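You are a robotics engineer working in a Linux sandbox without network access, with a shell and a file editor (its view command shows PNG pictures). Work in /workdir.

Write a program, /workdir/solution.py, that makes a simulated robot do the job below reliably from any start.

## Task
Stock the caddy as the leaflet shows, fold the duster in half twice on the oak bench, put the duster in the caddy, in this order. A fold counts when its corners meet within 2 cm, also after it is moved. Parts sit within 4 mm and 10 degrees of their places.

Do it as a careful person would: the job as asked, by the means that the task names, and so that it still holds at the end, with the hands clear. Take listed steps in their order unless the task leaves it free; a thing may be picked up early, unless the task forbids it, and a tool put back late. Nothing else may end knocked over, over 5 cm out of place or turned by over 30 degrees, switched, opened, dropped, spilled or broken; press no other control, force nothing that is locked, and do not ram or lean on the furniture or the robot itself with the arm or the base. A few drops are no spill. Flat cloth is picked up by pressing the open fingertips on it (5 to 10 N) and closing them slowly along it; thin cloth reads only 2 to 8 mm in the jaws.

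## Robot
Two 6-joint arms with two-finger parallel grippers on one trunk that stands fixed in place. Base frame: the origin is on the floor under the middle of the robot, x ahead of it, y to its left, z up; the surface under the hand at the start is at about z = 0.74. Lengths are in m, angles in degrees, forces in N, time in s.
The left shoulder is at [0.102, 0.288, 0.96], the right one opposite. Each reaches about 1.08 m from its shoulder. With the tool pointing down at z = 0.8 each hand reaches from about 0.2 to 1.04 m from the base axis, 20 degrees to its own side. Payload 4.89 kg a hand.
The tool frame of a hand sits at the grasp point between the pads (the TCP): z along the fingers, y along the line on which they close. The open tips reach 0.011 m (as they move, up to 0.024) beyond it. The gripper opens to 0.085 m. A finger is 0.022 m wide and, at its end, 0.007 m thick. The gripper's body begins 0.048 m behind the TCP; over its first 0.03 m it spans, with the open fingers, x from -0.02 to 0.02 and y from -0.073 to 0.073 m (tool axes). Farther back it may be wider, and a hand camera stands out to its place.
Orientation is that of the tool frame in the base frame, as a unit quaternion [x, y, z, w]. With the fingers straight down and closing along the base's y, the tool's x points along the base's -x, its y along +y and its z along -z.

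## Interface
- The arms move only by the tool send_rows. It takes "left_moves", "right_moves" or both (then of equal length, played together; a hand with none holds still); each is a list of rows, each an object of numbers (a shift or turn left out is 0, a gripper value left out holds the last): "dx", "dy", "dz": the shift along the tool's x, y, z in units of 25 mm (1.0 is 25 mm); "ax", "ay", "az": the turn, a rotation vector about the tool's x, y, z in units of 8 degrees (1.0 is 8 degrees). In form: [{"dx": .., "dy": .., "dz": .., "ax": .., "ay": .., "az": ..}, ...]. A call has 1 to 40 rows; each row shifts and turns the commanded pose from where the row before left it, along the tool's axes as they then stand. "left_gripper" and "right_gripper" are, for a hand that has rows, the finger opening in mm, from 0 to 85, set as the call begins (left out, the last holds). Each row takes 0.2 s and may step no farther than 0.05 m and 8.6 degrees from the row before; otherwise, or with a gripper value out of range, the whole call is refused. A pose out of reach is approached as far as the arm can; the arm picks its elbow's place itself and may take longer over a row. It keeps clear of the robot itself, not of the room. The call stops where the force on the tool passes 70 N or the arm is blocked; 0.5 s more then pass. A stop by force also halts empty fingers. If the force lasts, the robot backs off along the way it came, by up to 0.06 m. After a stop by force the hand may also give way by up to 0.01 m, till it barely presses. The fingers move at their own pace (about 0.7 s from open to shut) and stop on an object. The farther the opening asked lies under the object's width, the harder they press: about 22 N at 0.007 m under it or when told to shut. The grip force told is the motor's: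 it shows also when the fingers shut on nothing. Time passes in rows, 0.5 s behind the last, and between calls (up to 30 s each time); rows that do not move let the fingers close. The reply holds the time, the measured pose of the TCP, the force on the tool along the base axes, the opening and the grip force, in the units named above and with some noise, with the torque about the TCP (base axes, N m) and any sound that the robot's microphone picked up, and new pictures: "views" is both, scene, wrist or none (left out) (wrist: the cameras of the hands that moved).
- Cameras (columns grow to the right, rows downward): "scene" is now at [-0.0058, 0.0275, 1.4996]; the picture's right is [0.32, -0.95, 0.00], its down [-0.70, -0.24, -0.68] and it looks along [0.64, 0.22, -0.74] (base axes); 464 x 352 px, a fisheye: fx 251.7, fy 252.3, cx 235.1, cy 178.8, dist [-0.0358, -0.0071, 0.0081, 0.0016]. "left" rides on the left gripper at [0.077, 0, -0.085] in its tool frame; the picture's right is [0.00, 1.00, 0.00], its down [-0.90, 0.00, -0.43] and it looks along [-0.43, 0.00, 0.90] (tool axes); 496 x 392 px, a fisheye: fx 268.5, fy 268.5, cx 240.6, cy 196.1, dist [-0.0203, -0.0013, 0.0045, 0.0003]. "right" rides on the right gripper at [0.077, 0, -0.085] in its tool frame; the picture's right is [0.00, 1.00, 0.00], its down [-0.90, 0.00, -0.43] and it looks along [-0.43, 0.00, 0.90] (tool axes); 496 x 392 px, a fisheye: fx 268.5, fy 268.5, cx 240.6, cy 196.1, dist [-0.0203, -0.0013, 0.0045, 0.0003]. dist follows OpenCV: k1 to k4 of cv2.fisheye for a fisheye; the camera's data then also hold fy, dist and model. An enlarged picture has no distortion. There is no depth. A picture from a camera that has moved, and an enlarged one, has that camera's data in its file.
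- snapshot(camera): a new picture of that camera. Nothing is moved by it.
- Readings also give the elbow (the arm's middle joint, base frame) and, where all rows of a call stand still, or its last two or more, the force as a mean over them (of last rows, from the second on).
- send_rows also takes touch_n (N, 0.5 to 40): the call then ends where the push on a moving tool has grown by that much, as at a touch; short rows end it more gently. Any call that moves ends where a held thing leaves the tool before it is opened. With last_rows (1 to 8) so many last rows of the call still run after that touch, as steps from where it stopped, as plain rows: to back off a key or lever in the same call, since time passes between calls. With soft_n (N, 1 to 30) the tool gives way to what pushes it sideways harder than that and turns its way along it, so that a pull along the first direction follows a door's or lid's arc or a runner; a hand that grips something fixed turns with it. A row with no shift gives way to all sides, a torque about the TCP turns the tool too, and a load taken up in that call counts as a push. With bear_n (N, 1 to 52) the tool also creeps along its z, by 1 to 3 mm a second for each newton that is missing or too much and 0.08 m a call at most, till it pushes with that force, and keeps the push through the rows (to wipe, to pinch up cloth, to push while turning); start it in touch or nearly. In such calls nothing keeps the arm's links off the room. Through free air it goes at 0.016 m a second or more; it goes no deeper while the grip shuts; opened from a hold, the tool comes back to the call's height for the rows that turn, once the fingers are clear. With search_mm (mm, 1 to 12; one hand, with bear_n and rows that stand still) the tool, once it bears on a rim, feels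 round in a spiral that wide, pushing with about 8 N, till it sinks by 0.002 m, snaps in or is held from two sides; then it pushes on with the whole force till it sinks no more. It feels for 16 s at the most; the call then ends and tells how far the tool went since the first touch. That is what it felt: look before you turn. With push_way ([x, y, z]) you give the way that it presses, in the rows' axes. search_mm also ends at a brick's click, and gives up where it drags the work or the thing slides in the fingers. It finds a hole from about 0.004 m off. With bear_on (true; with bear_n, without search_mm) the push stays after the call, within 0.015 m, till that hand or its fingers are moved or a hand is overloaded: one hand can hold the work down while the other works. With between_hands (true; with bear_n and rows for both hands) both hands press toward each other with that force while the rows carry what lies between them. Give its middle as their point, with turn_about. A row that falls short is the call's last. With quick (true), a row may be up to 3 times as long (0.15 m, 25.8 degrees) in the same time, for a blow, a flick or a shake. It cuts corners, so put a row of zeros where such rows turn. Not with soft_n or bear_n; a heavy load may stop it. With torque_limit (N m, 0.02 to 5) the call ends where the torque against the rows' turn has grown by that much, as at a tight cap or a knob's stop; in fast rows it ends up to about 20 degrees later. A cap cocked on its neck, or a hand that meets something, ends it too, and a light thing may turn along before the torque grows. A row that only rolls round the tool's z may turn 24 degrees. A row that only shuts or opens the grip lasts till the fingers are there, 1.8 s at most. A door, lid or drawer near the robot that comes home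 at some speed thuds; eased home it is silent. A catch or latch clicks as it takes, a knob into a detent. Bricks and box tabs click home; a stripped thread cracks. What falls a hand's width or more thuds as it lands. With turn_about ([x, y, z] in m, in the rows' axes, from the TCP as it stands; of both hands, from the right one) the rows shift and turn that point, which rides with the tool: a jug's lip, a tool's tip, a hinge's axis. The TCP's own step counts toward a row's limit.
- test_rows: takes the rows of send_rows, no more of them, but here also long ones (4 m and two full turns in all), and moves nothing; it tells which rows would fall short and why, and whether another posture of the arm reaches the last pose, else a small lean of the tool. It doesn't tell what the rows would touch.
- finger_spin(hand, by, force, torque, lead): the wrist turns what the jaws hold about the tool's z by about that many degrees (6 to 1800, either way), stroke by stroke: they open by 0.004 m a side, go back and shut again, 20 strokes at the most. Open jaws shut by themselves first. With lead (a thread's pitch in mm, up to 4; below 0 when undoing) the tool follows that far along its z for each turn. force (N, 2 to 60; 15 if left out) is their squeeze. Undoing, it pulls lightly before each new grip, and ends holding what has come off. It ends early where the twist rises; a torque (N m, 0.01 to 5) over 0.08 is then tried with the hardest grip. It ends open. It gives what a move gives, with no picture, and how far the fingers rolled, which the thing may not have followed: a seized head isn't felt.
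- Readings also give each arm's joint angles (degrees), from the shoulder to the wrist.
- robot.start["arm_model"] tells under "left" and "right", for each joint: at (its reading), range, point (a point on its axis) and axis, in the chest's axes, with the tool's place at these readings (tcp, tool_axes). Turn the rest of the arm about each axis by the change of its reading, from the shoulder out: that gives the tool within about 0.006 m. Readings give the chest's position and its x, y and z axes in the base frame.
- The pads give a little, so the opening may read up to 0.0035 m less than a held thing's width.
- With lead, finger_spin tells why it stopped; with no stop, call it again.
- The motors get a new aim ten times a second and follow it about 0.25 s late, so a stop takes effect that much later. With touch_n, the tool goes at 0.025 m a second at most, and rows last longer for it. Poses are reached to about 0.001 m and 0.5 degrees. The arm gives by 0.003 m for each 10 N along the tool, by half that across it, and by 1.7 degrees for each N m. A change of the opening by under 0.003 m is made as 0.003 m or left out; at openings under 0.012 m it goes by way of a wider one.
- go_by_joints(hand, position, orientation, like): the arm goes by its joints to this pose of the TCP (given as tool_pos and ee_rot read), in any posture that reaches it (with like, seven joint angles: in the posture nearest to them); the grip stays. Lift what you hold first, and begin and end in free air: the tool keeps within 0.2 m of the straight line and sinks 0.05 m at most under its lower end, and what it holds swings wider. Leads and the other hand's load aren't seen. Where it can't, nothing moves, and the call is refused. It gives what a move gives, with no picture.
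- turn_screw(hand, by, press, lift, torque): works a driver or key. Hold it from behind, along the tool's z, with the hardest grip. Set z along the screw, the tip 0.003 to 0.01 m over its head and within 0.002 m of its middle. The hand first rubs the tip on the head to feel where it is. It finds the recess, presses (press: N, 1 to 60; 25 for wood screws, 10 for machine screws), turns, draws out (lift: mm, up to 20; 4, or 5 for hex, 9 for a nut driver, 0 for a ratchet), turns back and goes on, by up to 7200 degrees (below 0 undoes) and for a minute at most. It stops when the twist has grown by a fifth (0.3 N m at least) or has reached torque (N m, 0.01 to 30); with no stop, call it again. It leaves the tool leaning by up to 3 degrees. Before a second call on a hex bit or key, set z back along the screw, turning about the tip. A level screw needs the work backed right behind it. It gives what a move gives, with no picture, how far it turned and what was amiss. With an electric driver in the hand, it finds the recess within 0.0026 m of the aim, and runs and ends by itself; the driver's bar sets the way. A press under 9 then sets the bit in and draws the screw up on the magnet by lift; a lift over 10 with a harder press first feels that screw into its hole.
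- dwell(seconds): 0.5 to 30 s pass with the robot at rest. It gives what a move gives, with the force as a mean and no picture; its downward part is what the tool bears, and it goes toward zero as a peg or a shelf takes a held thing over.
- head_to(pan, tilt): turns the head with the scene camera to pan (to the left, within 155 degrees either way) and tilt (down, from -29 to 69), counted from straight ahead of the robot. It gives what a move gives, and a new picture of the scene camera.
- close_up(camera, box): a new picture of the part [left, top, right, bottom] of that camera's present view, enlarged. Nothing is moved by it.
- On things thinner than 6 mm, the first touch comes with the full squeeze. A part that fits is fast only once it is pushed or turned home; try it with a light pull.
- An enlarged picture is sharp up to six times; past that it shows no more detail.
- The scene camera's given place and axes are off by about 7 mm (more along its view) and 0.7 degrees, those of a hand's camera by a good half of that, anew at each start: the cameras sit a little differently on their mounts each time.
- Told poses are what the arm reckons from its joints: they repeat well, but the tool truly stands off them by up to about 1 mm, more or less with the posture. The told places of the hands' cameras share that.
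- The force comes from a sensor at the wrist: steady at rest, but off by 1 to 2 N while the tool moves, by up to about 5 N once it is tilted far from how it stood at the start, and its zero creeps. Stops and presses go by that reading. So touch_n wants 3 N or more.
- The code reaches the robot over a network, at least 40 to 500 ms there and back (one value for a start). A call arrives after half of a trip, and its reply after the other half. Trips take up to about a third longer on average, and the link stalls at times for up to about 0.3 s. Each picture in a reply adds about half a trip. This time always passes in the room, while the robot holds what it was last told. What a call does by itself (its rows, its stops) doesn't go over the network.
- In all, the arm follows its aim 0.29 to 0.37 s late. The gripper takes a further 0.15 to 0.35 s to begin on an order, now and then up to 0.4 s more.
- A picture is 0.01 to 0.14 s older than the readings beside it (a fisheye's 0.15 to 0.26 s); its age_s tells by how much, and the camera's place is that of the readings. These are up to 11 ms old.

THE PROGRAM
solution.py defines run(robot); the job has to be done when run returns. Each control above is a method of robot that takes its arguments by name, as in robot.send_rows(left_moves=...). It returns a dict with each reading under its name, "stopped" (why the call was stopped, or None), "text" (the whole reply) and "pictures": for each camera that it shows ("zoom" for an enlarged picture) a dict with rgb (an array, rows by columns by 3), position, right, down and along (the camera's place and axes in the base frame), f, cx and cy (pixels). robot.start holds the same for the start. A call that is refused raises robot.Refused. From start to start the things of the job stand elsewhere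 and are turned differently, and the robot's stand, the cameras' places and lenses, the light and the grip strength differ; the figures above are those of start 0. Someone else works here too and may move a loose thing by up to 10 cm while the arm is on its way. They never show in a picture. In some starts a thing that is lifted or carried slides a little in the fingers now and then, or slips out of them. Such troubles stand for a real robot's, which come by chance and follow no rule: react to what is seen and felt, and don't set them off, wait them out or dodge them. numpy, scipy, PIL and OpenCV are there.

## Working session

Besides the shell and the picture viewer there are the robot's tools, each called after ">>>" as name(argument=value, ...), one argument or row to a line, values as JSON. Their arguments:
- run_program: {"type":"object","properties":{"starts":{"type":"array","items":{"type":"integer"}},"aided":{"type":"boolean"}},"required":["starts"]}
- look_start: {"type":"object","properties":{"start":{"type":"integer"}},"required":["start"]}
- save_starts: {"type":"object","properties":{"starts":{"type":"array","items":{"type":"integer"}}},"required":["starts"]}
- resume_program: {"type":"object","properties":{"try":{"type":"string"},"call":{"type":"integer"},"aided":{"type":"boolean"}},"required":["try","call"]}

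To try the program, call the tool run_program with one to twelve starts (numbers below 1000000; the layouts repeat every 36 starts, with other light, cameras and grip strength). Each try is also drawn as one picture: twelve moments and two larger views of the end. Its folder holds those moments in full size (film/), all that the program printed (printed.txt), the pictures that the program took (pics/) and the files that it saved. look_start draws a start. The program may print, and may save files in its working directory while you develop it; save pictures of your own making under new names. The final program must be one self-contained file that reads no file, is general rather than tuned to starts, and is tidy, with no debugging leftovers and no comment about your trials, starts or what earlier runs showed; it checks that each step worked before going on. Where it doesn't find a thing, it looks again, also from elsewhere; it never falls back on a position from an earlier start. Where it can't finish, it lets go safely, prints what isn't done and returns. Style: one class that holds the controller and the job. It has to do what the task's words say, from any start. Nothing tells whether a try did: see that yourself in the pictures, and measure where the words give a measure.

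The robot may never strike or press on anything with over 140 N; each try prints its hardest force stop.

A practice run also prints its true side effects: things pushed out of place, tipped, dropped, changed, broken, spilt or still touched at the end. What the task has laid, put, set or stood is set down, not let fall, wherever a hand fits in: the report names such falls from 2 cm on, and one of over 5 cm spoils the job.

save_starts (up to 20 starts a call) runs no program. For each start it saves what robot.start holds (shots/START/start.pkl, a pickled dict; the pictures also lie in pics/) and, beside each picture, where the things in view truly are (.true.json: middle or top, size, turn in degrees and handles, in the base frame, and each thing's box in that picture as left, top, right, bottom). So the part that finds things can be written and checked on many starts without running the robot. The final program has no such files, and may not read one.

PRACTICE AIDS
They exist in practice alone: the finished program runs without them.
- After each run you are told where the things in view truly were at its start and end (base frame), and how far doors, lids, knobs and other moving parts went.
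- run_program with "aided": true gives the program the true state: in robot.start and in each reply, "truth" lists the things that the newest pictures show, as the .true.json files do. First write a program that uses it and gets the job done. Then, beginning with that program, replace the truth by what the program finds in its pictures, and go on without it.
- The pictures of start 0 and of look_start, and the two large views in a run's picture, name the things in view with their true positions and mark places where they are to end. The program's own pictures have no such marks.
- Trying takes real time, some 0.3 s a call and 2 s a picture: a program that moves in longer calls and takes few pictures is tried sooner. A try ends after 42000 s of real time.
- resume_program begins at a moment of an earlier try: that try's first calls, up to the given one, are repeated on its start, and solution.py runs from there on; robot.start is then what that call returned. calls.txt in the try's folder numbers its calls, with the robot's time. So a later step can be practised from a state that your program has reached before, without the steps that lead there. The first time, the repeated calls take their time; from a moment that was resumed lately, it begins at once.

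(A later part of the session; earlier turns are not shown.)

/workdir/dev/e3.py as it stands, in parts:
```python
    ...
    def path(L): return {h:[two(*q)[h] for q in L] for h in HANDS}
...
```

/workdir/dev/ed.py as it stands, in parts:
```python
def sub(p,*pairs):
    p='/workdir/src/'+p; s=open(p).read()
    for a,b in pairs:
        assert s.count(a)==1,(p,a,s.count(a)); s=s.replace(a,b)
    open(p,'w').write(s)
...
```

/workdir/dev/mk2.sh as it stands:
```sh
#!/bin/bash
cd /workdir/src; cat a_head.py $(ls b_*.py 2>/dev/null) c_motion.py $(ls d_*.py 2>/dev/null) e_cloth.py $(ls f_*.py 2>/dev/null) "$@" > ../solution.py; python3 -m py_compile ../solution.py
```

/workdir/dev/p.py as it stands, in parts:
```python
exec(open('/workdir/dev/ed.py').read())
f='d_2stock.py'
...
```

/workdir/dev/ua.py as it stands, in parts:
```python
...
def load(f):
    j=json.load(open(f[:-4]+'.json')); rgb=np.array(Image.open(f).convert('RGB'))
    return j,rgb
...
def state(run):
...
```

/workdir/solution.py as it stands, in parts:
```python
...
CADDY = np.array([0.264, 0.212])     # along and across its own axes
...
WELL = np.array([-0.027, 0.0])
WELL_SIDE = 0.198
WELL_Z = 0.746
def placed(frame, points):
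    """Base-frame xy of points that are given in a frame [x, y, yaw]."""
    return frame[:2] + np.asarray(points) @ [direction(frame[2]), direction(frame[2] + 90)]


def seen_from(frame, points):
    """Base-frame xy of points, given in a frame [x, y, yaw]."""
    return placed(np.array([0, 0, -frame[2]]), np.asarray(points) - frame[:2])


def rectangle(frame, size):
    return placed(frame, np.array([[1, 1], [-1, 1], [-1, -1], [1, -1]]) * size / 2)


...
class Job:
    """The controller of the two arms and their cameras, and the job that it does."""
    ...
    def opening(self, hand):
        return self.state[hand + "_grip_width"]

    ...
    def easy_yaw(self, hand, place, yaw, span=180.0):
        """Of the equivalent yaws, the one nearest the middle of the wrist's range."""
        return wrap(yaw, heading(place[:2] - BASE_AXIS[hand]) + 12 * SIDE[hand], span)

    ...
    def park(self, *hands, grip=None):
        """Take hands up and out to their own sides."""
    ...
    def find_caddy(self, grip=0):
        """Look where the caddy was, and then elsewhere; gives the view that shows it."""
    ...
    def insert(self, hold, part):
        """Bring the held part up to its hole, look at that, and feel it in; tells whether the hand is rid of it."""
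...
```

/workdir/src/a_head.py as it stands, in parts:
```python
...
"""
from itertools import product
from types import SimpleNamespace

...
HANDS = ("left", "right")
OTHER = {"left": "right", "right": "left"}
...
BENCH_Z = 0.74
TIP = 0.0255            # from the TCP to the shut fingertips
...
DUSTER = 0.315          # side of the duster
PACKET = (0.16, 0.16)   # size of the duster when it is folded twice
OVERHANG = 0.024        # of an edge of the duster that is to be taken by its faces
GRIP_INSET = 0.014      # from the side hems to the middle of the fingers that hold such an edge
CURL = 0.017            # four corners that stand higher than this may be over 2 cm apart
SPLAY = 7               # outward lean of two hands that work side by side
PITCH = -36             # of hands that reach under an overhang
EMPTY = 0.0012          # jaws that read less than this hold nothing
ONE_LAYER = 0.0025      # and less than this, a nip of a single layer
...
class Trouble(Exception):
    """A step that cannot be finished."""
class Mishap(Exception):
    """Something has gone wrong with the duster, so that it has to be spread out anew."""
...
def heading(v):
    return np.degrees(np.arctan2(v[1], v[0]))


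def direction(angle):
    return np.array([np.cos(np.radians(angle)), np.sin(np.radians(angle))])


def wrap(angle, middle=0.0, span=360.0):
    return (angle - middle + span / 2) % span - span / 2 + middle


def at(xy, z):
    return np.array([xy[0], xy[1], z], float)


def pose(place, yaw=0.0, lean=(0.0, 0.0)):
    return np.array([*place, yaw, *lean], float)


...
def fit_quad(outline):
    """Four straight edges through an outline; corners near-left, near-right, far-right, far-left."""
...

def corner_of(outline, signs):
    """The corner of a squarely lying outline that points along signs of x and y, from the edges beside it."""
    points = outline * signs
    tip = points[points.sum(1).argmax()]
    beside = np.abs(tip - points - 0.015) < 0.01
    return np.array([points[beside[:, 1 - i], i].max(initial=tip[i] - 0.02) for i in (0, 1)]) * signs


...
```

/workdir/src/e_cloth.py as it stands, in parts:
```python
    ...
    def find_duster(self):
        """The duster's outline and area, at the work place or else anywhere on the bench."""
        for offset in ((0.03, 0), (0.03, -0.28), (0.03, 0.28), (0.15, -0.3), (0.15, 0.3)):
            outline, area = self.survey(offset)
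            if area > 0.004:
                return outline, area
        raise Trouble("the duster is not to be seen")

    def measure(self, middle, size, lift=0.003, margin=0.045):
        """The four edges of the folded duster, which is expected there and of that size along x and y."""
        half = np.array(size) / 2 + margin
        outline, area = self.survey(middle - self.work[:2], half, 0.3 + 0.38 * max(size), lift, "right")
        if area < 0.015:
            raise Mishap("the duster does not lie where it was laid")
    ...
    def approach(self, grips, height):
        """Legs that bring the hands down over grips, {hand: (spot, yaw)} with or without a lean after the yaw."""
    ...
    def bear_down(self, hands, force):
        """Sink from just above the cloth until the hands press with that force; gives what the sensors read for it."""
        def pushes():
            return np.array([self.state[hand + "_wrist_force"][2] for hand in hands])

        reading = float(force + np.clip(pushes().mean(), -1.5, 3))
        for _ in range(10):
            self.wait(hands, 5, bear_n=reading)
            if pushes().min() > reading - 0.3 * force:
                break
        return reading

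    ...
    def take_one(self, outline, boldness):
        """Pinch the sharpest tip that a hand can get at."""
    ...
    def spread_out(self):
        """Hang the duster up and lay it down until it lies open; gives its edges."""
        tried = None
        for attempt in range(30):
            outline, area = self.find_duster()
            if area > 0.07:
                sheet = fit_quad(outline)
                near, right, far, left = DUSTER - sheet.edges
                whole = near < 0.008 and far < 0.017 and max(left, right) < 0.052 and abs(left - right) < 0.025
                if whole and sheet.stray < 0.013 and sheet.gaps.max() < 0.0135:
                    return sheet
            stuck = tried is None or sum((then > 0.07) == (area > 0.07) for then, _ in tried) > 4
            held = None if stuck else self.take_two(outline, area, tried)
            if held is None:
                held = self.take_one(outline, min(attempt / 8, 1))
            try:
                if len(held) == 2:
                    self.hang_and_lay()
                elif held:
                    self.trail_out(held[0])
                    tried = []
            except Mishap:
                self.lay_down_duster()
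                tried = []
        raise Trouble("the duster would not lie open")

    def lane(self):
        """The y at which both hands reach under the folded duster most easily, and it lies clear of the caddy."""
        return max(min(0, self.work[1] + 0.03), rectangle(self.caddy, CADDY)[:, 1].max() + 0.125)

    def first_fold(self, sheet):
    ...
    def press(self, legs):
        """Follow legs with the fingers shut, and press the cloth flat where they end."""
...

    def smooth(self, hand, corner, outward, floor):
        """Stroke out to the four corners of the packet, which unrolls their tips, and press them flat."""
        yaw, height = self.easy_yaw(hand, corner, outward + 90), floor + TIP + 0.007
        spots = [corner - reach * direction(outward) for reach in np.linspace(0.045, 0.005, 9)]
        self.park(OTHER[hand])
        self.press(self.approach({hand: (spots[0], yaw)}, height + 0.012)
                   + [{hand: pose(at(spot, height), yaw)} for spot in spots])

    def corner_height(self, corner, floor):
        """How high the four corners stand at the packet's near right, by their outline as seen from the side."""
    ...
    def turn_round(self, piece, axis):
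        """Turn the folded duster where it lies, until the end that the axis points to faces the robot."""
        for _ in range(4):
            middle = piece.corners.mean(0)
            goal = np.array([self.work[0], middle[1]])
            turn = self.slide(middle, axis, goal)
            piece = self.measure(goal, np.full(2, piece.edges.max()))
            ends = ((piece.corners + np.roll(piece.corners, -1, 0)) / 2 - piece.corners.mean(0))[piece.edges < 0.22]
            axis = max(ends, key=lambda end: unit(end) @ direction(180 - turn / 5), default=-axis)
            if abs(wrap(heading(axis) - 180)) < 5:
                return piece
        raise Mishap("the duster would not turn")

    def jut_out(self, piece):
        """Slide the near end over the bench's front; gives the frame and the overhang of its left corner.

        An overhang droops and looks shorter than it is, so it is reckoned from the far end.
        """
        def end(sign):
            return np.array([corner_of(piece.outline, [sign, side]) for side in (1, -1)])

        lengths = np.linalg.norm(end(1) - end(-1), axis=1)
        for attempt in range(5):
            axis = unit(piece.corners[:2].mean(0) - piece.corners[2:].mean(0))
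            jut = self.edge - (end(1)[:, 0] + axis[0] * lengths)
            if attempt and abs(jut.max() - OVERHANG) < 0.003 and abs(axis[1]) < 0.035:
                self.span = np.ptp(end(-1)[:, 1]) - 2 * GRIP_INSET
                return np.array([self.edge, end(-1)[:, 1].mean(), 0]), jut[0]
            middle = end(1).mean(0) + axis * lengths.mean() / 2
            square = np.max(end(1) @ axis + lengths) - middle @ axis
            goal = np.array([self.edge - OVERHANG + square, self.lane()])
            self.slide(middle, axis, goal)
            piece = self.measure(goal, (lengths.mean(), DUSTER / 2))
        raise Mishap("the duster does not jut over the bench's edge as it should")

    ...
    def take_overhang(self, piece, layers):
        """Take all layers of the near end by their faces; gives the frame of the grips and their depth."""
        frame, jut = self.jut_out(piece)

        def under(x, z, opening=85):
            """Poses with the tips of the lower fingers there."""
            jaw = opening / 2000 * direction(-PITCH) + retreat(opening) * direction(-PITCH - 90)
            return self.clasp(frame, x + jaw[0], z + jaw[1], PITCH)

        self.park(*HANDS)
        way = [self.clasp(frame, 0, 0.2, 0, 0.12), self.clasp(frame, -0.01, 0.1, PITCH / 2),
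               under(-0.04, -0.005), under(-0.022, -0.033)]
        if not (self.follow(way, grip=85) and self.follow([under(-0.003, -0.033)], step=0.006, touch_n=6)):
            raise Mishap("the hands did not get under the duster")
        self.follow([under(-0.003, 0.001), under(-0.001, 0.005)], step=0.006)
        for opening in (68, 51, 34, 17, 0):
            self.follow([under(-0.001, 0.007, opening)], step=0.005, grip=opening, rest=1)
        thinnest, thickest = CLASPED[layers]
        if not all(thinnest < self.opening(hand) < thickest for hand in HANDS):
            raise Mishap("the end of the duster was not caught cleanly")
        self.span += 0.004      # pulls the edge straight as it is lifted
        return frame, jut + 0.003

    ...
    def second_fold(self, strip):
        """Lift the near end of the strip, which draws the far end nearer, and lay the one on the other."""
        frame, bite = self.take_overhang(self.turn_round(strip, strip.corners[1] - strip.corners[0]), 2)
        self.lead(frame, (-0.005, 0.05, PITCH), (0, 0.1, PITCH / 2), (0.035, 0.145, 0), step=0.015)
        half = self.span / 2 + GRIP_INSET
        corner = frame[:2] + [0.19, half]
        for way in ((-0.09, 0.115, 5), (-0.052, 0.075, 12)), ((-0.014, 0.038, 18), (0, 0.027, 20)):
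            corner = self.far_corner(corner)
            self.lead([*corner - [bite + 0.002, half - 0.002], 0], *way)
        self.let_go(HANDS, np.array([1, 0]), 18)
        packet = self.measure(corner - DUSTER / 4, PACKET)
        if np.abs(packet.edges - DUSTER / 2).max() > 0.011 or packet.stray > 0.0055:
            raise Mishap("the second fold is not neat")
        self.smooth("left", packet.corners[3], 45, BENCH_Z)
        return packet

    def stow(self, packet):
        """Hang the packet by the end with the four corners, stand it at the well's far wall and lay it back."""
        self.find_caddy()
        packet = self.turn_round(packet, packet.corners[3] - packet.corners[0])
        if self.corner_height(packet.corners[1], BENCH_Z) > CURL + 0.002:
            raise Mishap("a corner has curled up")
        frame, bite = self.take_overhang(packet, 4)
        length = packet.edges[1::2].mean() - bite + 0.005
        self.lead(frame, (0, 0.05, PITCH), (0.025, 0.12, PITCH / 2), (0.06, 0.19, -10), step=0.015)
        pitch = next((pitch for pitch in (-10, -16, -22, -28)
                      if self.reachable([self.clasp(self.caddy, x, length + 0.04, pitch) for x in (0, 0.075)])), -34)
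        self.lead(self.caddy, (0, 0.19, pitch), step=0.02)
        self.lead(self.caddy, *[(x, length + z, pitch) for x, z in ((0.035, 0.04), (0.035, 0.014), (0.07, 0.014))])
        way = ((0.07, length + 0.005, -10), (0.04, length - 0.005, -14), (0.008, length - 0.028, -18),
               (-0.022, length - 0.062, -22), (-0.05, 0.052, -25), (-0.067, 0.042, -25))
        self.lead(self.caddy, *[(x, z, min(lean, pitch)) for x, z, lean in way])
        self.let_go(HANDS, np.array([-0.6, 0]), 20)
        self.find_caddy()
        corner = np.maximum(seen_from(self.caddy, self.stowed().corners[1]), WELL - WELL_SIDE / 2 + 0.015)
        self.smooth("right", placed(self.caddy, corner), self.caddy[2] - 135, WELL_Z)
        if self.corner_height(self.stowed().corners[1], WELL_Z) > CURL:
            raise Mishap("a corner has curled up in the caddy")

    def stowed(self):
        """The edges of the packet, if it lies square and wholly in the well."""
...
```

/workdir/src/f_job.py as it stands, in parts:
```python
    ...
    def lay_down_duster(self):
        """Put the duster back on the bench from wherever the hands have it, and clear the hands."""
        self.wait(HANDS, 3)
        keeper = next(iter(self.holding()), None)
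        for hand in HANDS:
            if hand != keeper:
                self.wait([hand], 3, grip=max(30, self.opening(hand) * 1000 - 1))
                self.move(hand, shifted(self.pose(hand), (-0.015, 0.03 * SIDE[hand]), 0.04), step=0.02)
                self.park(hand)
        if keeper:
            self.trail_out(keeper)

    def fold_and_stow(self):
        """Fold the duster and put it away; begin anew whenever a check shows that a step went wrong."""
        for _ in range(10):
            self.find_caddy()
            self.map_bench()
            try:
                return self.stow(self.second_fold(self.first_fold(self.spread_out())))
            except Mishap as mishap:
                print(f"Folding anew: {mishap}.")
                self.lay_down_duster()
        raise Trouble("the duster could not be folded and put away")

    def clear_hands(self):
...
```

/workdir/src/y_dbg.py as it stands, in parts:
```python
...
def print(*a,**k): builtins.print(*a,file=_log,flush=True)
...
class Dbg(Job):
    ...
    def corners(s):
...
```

View /tmp/m.png

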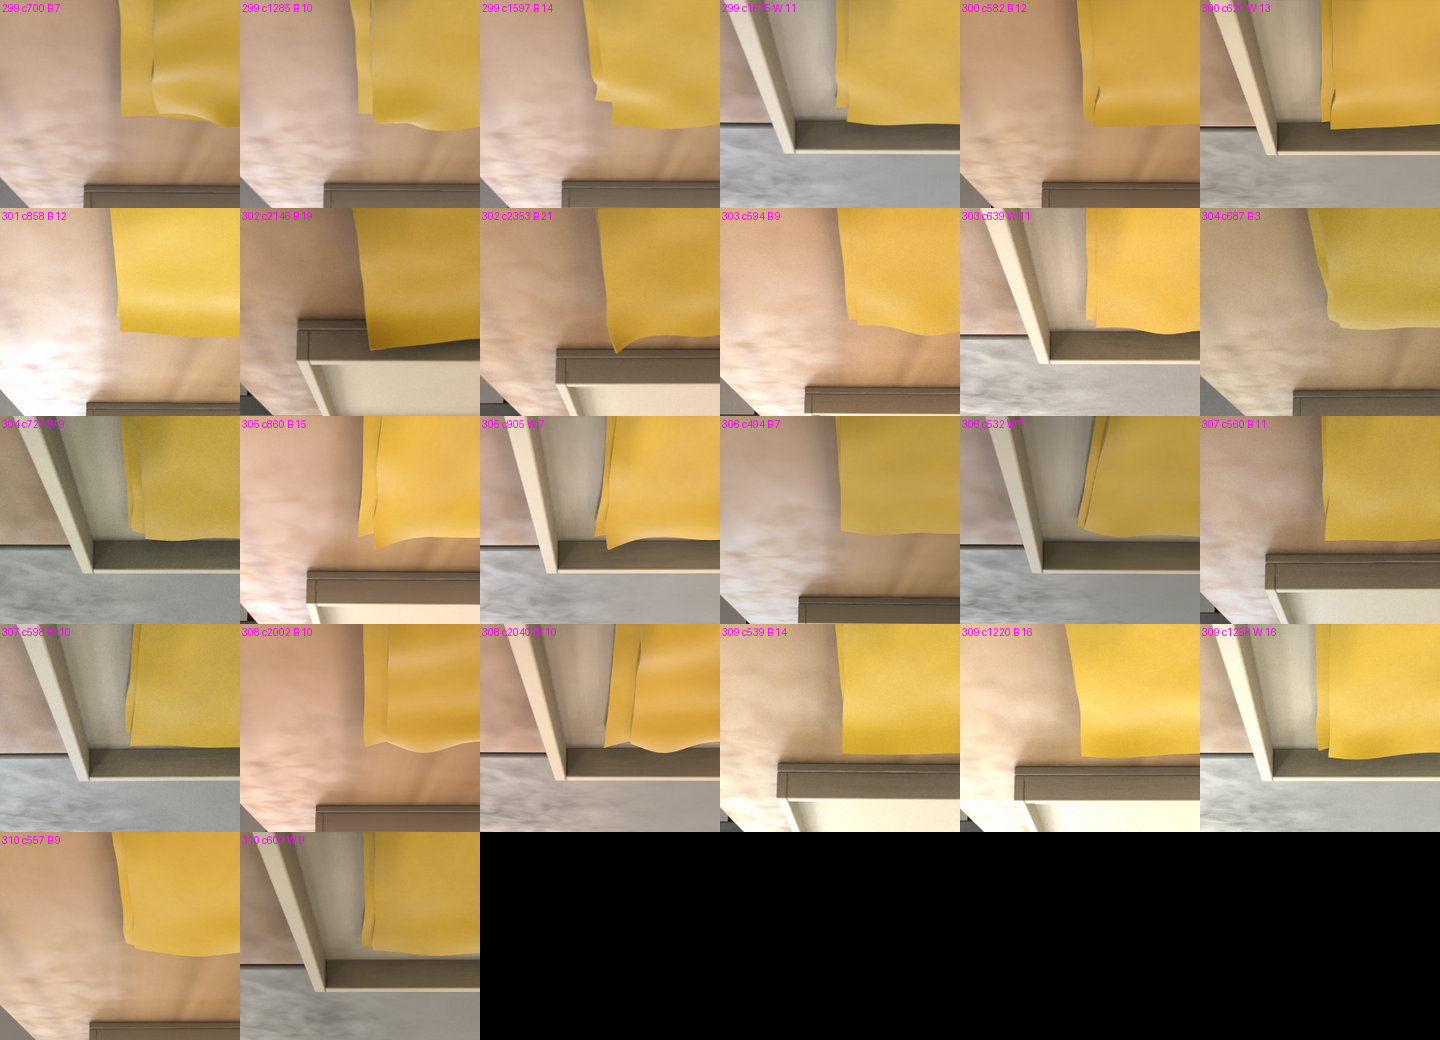

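```bash
cd /workdir; cp -r src dev/src_076; cat dev/ed.py; cat > /tmp/e.py <<'EOF'
exec(open('/workdir/dev/ed.py').read())
sub('a_head.py',
("from itertools import product\n","from itertools import count, product\n"),
("CURL = 0.017 ","SKEW = 1.2              # a sheet that lies more askew than this folds with its hems apart\nCURL = 0.017 "),
("EMPTY = 0.0012 ","PATIENCE = 8000         # seconds after which the duster is not taken up again\nEMPTY = 0.0012 "),
("def corner_of(outline, signs):",'''def lies_open(sheet):
    """Whether these are the edges of the whole duster, square and flat but for a flap along its far hem."""
    near, right, far, left = DUSTER - sheet.edges
    whole = near < 0.008 and far < 0.017 and max(left, right) < 0.052 and abs(left - right) < 0.025
    hems = np.roll(sheet.corners, -1, 0) - sheet.corners
    skew = wrap(heading(hems[1] - hems[3]) - heading(hems[0]) - 90)
    return whole and abs(skew) < SKEW and sheet.stray < 0.013 and sheet.gaps.max() < 0.0135


def corner_of(outline, signs):'''))
sub('e_cloth.py',
('''        for attempt in range(30):
            outline, area = self.find_duster()
            if area > 0.07:
                sheet = fit_quad(outline)
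                near, right, far, left = DUSTER - sheet.edges
                whole = near < 0.008 and far < 0.017 and max(left, right) < 0.052 and abs(left - right) < 0.025
                if whole and sheet.stray < 0.013 and sheet.gaps.max() < 0.0135:
                    return sheet
            stuck = tried is None or sum((then > 0.07) == (area > 0.07) for then, _ in tried) > 4
''','''        for attempt in count():
            outline, area = self.find_duster()
            wide = area > 0.07
            if wide and lies_open(fit_quad(outline)):
                return fit_quad(outline)
            if self.state["time_s"] > PATIENCE:
                raise Trouble("the duster could not be folded neatly")
            stuck = tried is None or sum((then > 0.07) == wide for then, _ in tried) > (7 if wide else 4)
'''),
('''                tried = []
        raise Trouble("the duster would not lie open")
''','''                tried = []
'''),
('''    def lane(self):
        """The y at which both hands reach under the folded duster most easily, and it lies clear of the caddy."""
        return max(min(0, self.work[1] + 0.03), rectangle(self.caddy, CADDY)[:, 1].max() + 0.125)
''','''    def off_caddy(self, y, room):
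        """That y, or one farther left which leaves that much room beside the caddy."""
        return max(y, rectangle(self.caddy, CADDY)[:, 1].max() + room)
'''),
("goal = np.array([self.edge - OVERHANG + square, self.lane()])",
 "goal = np.array([self.edge - OVERHANG + square, self.off_caddy(min(0, self.work[1] + 0.03), 0.125)])"),
("goal = np.array([self.work[0], middle[1]])","goal = np.array([self.work[0], self.off_caddy(middle[1], 0.155)])"),
('''    def smooth(self, hand, corner, outward, floor):
        """Stroke out to the four corners of the packet, which unrolls their tips, and press them flat."""
        yaw, height = self.easy_yaw(hand, corner, outward + 90), floor + TIP + 0.007
        spots = [corner - reach * direction(outward) for reach in np.linspace(0.045, 0.005, 9)]
        self.park(OTHER[hand])
        self.press(self.approach({hand: (spots[0], yaw)}, height + 0.012)
                   + [{hand: pose(at(spot, height), yaw)} for spot in spots])
''','''    def smooth(self, corner, floor):
        """Stroke down and out to the packet's near right corners, which unrolls their tips, and press them flat."""
        yaw = self.easy_yaw("right", corner, -45)
        way = [pose(at(corner + reach * direction(45), floor + TIP + height), yaw)
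               for reach, height in np.linspace((0.036, 0.022), (0.005, 0.008), 8)]
        self.park("left")
        self.press(self.approach({"right": (way[0][:2], yaw)}, way[0][2]) + [{"right": q} for q in way[1:]])
'''),
('''        if not all(thinnest < self.opening(hand) < thickest for hand in HANDS):
            raise Mishap("the end of the duster was not caught cleanly")
''','''        for hand in HANDS:
            if not thinnest < self.opening(hand) < thickest:
                raise Mishap(f"the {hand} jaws read {self.opening(hand) * 1000:.1f} mm on {layers} layers")
'''),
('''        packet = self.measure(corner - DUSTER / 4, PACKET)
        if np.abs(packet.edges - DUSTER / 2).max() > 0.011 or packet.stray > 0.0055:
            raise Mishap("the second fold is not neat")
        self.smooth("left", packet.corners[3], 45, BENCH_Z)
        return packet
''','''        return self.neat_packet(corner - DUSTER / 4)

    def neat_packet(self, middle):
        """The edges of the packet that is expected there on the bench, if its layers lie squarely on each other."""
        packet = self.measure(middle, PACKET)
        if np.abs(packet.edges - DUSTER / 2).max() > 0.011 or packet.stray > 0.0055:
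            raise Mishap("the second fold is not neat")
        return packet
'''),
('''        if self.corner_height(packet.corners[1], BENCH_Z) > CURL + 0.002:
            raise Mishap("a corner has curled up")
''','''        for _ in range(2):
            self.smooth(packet.corners[1], BENCH_Z)
            packet = self.neat_packet(packet.corners.mean(0))
            if self.corner_height(packet.corners[1], BENCH_Z) < CURL + 0.002:
                break
        else:
            raise Mishap("a corner has curled up")
'''),
('''        corner = np.maximum(seen_from(self.caddy, self.stowed().corners[1]), WELL - WELL_SIDE / 2 + 0.015)
        self.smooth("right", placed(self.caddy, corner), self.caddy[2] - 135, WELL_Z)
        if self.corner_height(self.stowed().corners[1], WELL_Z) > CURL:
            raise Mishap("a corner has curled up in the caddy")
''','''        packet = self.stowed()
        for _ in range(2):
            corner = np.maximum(seen_from(self.caddy, packet.corners[1]), WELL - WELL_SIDE / 2 + 0.015)
            self.smooth(placed(self.caddy, corner), WELL_Z)
            packet = self.stowed()
            if self.corner_height(packet.corners[1], WELL_Z) < CURL:
                return
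        raise Mishap("a corner has curled up in the caddy")
'''))
sub('f_job.py',
("        for _ in range(10):\n            self.find_caddy()","        while self.state[\"time_s\"] < PATIENCE:\n            self.find_caddy()"))
EOF
python /tmp/e.py; bash dev/mk2.sh; awk 'length>120' solution.py; grep -n "lane\|WELL" solution.py | head -20; python -c "import solution"; grep -n "count" solution.py
```

```text
def sub(p,*pairs):
    p='/workdir/src/'+p; s=open(p).read()
    for a,b in pairs:
        assert s.count(a)==1,(p,a,s.count(a)); s=s.replace(a,b)
    open(p,'w').write(s)
def cut(p,a,b,new):
    p='/workdir/src/'+p; s=open(p).read(); i=s.index(a); j=s.index(b,i) if b else len(s)
    open(p,'w').write(s[:i]+new+s[j:])
106:    """The picture laid onto a level plane, and the xy of each of its pixels."""
213:WELL = np.array([-0.027, 0.0])
214:WELL_SIDE = 0.198
215:WELL_Z = 0.746
246:        from_wall = (WELL_SIDE / 2 - np.abs(own - WELL)).min(-1)
1056:        if np.abs(seen_from(self.caddy, fingers) - WELL + [0.01, 0]).max() < 0.072:
1465:            corner = np.maximum(seen_from(self.caddy, packet.corners[1]), WELL - WELL_SIDE / 2 + 0.015)
1466:            self.smooth(placed(self.caddy, corner), WELL_Z)
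1468:            if self.corner_height(packet.corners[1], WELL_Z) < CURL:
1474:        packet = self.measure(placed(self.caddy, WELL), PACKET, 0.01, 0.035)
1475:        inside = np.abs(seen_from(self.caddy, packet.outline) - WELL).max() < WELL_SIDE / 2 - 0.001
6:from itertools import count, product
428:    count = 3 + len(turns)
429:    best = minimize(lambda p: -sum(agreement(view, part, *posed(p))[0] for view in views), np.zeros(count),
431:                    options=dict(initial_simplex=np.eye(count + 1, count) - 0.2, xatol=0.03, fatol=3))
491:        """The hand's pose, with the yaw counted as far as the wrist has really turned."""
509:            count = max(max(np.linalg.norm(way[:3]) / step, (abs(way[3]) + np.hypot(*way[4:])) / swing)
511:            count = max(1, int(np.ceil(count - 1e-6)))
513:                for _ in range(count):
515:                    aim[hand] = aim[hand] + way / count
516:                    shift = back.apply(way[:3] / count) / 0.025
675:        """Give a view its colour evidence, less what the holes and the other parts account for."""
859:            counts = np.ceil(np.max(np.abs(np.diff(stops, axis=0))[:, :5] / [0.011, 0.011, 1, 8, 8], axis=1))
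861:                   for a, b, count in zip(stops, stops[1:], counts) for q in np.linspace(a, b, 1 + int(count))[1:]]
1032:        """The duster's outline and area, seen from above a point that is counted from the work place."""
1144:        """The hands of yaws side by side, about a point that is counted from the work place."""
1254:        for attempt in count():
```

```bash
cd /workdir; cat > /tmp/e.py <<'EOF'
exec(open('/workdir/dev/ed.py').read())
sub('a_head.py',("from itertools import count, product\n","from itertools import product\n"))
sub('e_cloth.py',
('''        tried = None
        for attempt in count():
''','''        tried, boldness = None, 0.0
        while self.state["time_s"] < PATIENCE:
'''),
('''            if self.state["time_s"] > PATIENCE:
                raise Trouble("the duster could not be folded neatly")
''',''),
("                held = self.take_one(outline, min(attempt / 8, 1))\n","                held = self.take_one(outline, boldness)\n            boldness = min(boldness + 0.125, 1)\n"),
('''                self.lay_down_duster()
                tried = []
''','''                self.lay_down_duster()
                tried = []
        raise Trouble("the duster could not be folded neatly in the time allowed for it")
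'''))
sub('f_job.py',
("        while self.state[\"time_s\"] < PATIENCE:\n            self.find_caddy()","        while True:\n            self.find_caddy()"),
('''        raise Trouble("the duster could not be folded and put away")
''',''))
EOF
python /tmp/e.py; bash dev/mk2.sh; awk 'length>120' solution.py; diff dev/solution_076.py solution.py; cat dev/mock.py | head -40; python -m pyflakes solution.py 2>&1 | head
```

```text
29a30
> SKEW = 1.2              # a sheet that lies more askew than this folds with its hems apart
32a34
> PATIENCE = 8000         # seconds after which the duster is not taken up again
162a165,173
> def lies_open(sheet):
>     """Whether these are the edges of the whole duster, square and flat but for a flap along its far hem."""
>     near, right, far, left = DUSTER - sheet.edges
>     whole = near < 0.008 and far < 0.017 and max(left, right) < 0.052 and abs(left - right) < 0.025
>     hems = np.roll(sheet.corners, -1, 0) - sheet.corners
>     skew = wrap(heading(hems[1] - hems[3]) - heading(hems[0]) - 90)
>     return whole and abs(skew) < SKEW and sheet.stray < 0.013 and sheet.gaps.max() < 0.0135
> 
> 
1242,1243c1253,1254
<         tried = None
<         for attempt in range(30):
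---
>         tried, boldness = None, 0.0
>         while self.state["time_s"] < PATIENCE:
1245,1251c1256,1259
<             if area > 0.07:
<                 sheet = fit_quad(outline)
<                 near, right, far, left = DUSTER - sheet.edges
<                 whole = near < 0.008 and far < 0.017 and max(left, right) < 0.052 and abs(left - right) < 0.025
<                 if whole and sheet.stray < 0.013 and sheet.gaps.max() < 0.0135:
<                     return sheet
<             stuck = tried is None or sum((then > 0.07) == (area > 0.07) for then, _ in tried) > 4
---
>             wide = area > 0.07
>             if wide and lies_open(fit_quad(outline)):
>                 return fit_quad(outline)
>             stuck = tried is None or sum((then > 0.07) == wide for then, _ in tried) > (7 if wide else 4)
1254c1262,1263
<                 held = self.take_one(outline, min(attempt / 8, 1))
---
>                 held = self.take_one(outline, boldness)
>             boldness = min(boldness + 0.125, 1)
1264c1273
<         raise Trouble("the duster would not lie open")
---
>         raise Trouble("the duster could not be folded neatly in the time allowed for it")
1266,1268c1275,1277
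<     def lane(self):
<         """The y at which both hands reach under the folded duster most easily, and it lies clear of the caddy."""
<         return max(min(0, self.work[1] + 0.03), rectangle(self.caddy, CADDY)[:, 1].max() + 0.125)
---
>     def off_caddy(self, y, room):
>         """That y, or one farther left which leaves that much room beside the caddy."""
>         return max(y, rectangle(self.caddy, CADDY)[:, 1].max() + room)
1299,1305c1308,1314
<     def smooth(self, hand, corner, outward, floor):
<         """Stroke out to the four corners of the packet, which unrolls their tips, and press them flat."""
<         yaw, height = self.easy_yaw(hand, corner, outward + 90), floor + TIP + 0.007
<         spots = [corner - reach * direction(outward) for reach in np.linspace(0.045, 0.005, 9)]
<         self.park(OTHER[hand])
<         self.press(self.approach({hand: (spots[0], yaw)}, height + 0.012)
<                    + [{hand: pose(at(spot, height), yaw)} for spot in spots])
---
>     def smooth(self, corner, floor):
>         """Stroke down and out to the packet's near right corners, which unrolls their tips, and press them flat."""
>         yaw = self.easy_yaw("right", corner, -45)
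>         way = [pose(at(corner + reach * direction(45), floor + TIP + height), yaw)
>                for reach, height in np.linspace((0.036, 0.022), (0.005, 0.008), 8)]
>         self.park("left")
>         self.press(self.approach({"right": (way[0][:2], yaw)}, way[0][2]) + [{"right": q} for q in way[1:]])
1335c1344
<             goal = np.array([self.work[0], middle[1]])
---
>             goal = np.array([self.work[0], self.off_caddy(middle[1], 0.155)])
1361c1370
<             goal = np.array([self.edge - OVERHANG + square, self.lane()])
---
>             goal = np.array([self.edge - OVERHANG + square, self.off_caddy(min(0, self.work[1] + 0.03), 0.125)])
1397,1398c1406,1408
<         if not all(thinnest < self.opening(hand) < thickest for hand in HANDS):
<             raise Mishap("the end of the duster was not caught cleanly")
---
>         for hand in HANDS:
>             if not thinnest < self.opening(hand) < thickest:
>                 raise Mishap(f"the {hand} jaws read {self.opening(hand) * 1000:.1f} mm on {layers} layers")
1421c1431,1435
<         packet = self.measure(corner - DUSTER / 4, PACKET)
---
>         return self.neat_packet(corner - DUSTER / 4)
> 
>     def neat_packet(self, middle):
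>         """The edges of the packet that is expected there on the bench, if its layers lie squarely on each other."""
>         packet = self.measure(middle, PACKET)
1424d1437
<         self.smooth("left", packet.corners[3], 45, BENCH_Z)
1431c1444,1449
<         if self.corner_height(packet.corners[1], BENCH_Z) > CURL + 0.002:
---
>         for _ in range(2):
>             self.smooth(packet.corners[1], BENCH_Z)
>             packet = self.neat_packet(packet.corners.mean(0))
>             if self.corner_height(packet.corners[1], BENCH_Z) < CURL + 0.002:
>                 break
>         else:
1445,1448c1463,1470
<         corner = np.maximum(seen_from(self.caddy, self.stowed().corners[1]), WELL - WELL_SIDE / 2 + 0.015)
<         self.smooth("right", placed(self.caddy, corner), self.caddy[2] - 135, WELL_Z)
<         if self.corner_height(self.stowed().corners[1], WELL_Z) > CURL:
<             raise Mishap("a corner has curled up in the caddy")
---
>         packet = self.stowed()
>         for _ in range(2):
>             corner = np.maximum(seen_from(self.caddy, packet.corners[1]), WELL - WELL_SIDE / 2 + 0.015)
>             self.smooth(placed(self.caddy, corner), WELL_Z)
>             packet = self.stowed()
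>             if self.corner_height(packet.corners[1], WELL_Z) < CURL:
>                 return
>         raise Mishap("a corner has curled up in the caddy")
1474c1496
<         for _ in range(10):
---
>         while True:
1482d1503
<         raise Trouble("the duster could not be folded and put away")
"""Kinematic stand-in, only to catch coding errors before a real try."""
import sys,os,pickle,json,copy,numpy as np,cv2,importlib.util
from scipy.spatial.transform import Rotation as Rot
class Refused(Exception): pass
class Mock:
    Refused=Refused
    def __init__(s,n):
        s.start=pickle.load(open(f'/workdir/shots/{n}/start.pkl','rb'))
        s.truth=json.load(open(f'/workdir/shots/{n}/pics/000_scene.true.json'))['things']; s.start['truth']=s.truth
        s.st={k:v for k,v in s.start.items() if k!='pictures'}
        s.p={h:np.array(s.start[h+'_tool_pos']) for h in('left','right')}; s.R={h:Rot.from_quat(s.start[h+'_ee_rot']) for h in s.p}
        cad=[t for t in s.truth if t['name']=='caddy' and 'centre' in t][0]; s.W=np.array(cad['centre'])+[-0.02,0.325,-0.014]
        s.C=s.W+np.array([[1,1,0],[1,-1,0],[-1,-1,0],[-1,1,0]])*0.153
        [t for t in s.truth if t['name']=='duster'][0]['own_corners']=s.C.tolist(); s.calls=0
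    def pic(s,c,box=None):
        p=dict(s.start['pictures'][c])
        if c!='scene':
            p['position']=s.p[c]+s.R[c].apply([0.077,0,-0.085]); p['right'],p['down'],p['along']=s.R[c].apply([[0,1,0],[-0.903,0,-0.4297],[-0.4297,0,0.903]])
        if box is not None:
            assert box[2]>box[0] and box[3]>box[1],box
            k=496/max(box[2]-box[0],box[3]-box[1]); p.pop('dist',None); p.pop('fy',None); p['f']*=k*0.9; p['cx']=(p['cx']-box[0])*k; p['cy']=(p['cy']-box[1])*k
            img=np.zeros((int((box[3]-box[1])*k),int((box[2]-box[0])*k),3),np.uint8)+np.uint8([190,150,110])
            q=(s.C-p['position'])@np.c_[p['right'],p['down'],p['along']]
            cv2.fillPoly(img,[np.int32(q[:,:2]/q[:,2:]*p['f']+[p['cx'],p['cy']])],(210,175,50)); p['rgb']=img
        return p
    def reply(s,pics=None):
        s.calls+=1
        for h in s.p: s.st[h+'_tool_pos']=s.p[h].tolist(); s.st[h+'_ee_rot']=s.R[h].as_quat().tolist()
        r=copy.deepcopy(s.st); r.update(stopped=None,text='mock',pictures=pics or {}); return r
    def send_rows(s,**a):
        n={len(a[h+'_moves']) for h in s.p if h+'_moves' in a}; assert len(n)==1 and 1<=min(n)<=40,n
        k=3 if a.get('quick') else 1
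        for h in s.p:
            for r in a.get(h+'_moves',[]):
                d=np.array([r.get(x,0) for x in('dx','dy','dz')])*0.025; w=np.array([r.get(x,0) for x in('ax','ay','az')])*8
                assert np.linalg.norm(d)<=0.05*k and (np.linalg.norm(w)<=8.6*k or (np.hypot(w[0],w[1])<1e-3 and abs(w[2])<24)),(d,w)
                s.p[h]=s.p[h]+s.R[h].apply(d); s.R[h]=s.R[h]*Rot.from_rotvec(w,degrees=True)
            if h+'_gripper' in a: assert 0<=a[h+'_gripper']<=85; s.st[h+'_grip_width']=max(0.0024,a[h+'_gripper']/1000)
        s.st['time_s']+=min(n)*0.2+0.8; v=a.get('views')
        return s.reply({c:s.pic(c) for c in (['scene'] if v in('scene','both') else [])+([h for h in s.p if h+'_moves' in a] if v in('wrist','both') else [])})
python3.13: No module named pyflakes
```

```bash
cd /workdir; cat > /tmp/t.py <<'EOF'
import sys,pickle; sys.path.insert(0,'/workdir'); 
from solution import *
import solution
src=open('/workdir/dev/mock.py').read(); ns={'__name__':'m'}; exec(src,ns)
import os; n=sorted(os.listdir('/workdir/shots'))[0]
r=ns['Mock'](n); j=Job(r); j.caddy=np.array([0.56,-0.2,0]); j.edge=0.37; j.work=np.array([0.538,0.13,0.74])
j.smooth(np.array([0.46,-0.02]),BENCH_Z); print(j.pose('right'), r.calls, j.state['time_s'], j.off_caddy(0,0.155))
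R=pickle.load(open('/tmp/ff.pkl','rb'))
import collections
print(collections.Counter((bool(lies_open(x['sheet'])),x['ok']) for x in R))
EOF
python /tmp/t.py; cp solution.py dev/solution_077.py
```

```text
[ 4.63535534e-01 -1.64644661e-02  8.13500000e-01 -4.50000000e+01
  0.00000000e+00  0.00000000e+00] 13 25.800000000000008 0.060999999999999985
Counter({(True, True): 24, (True, False): 11, (False, False): 11, (False, True): 5})
```

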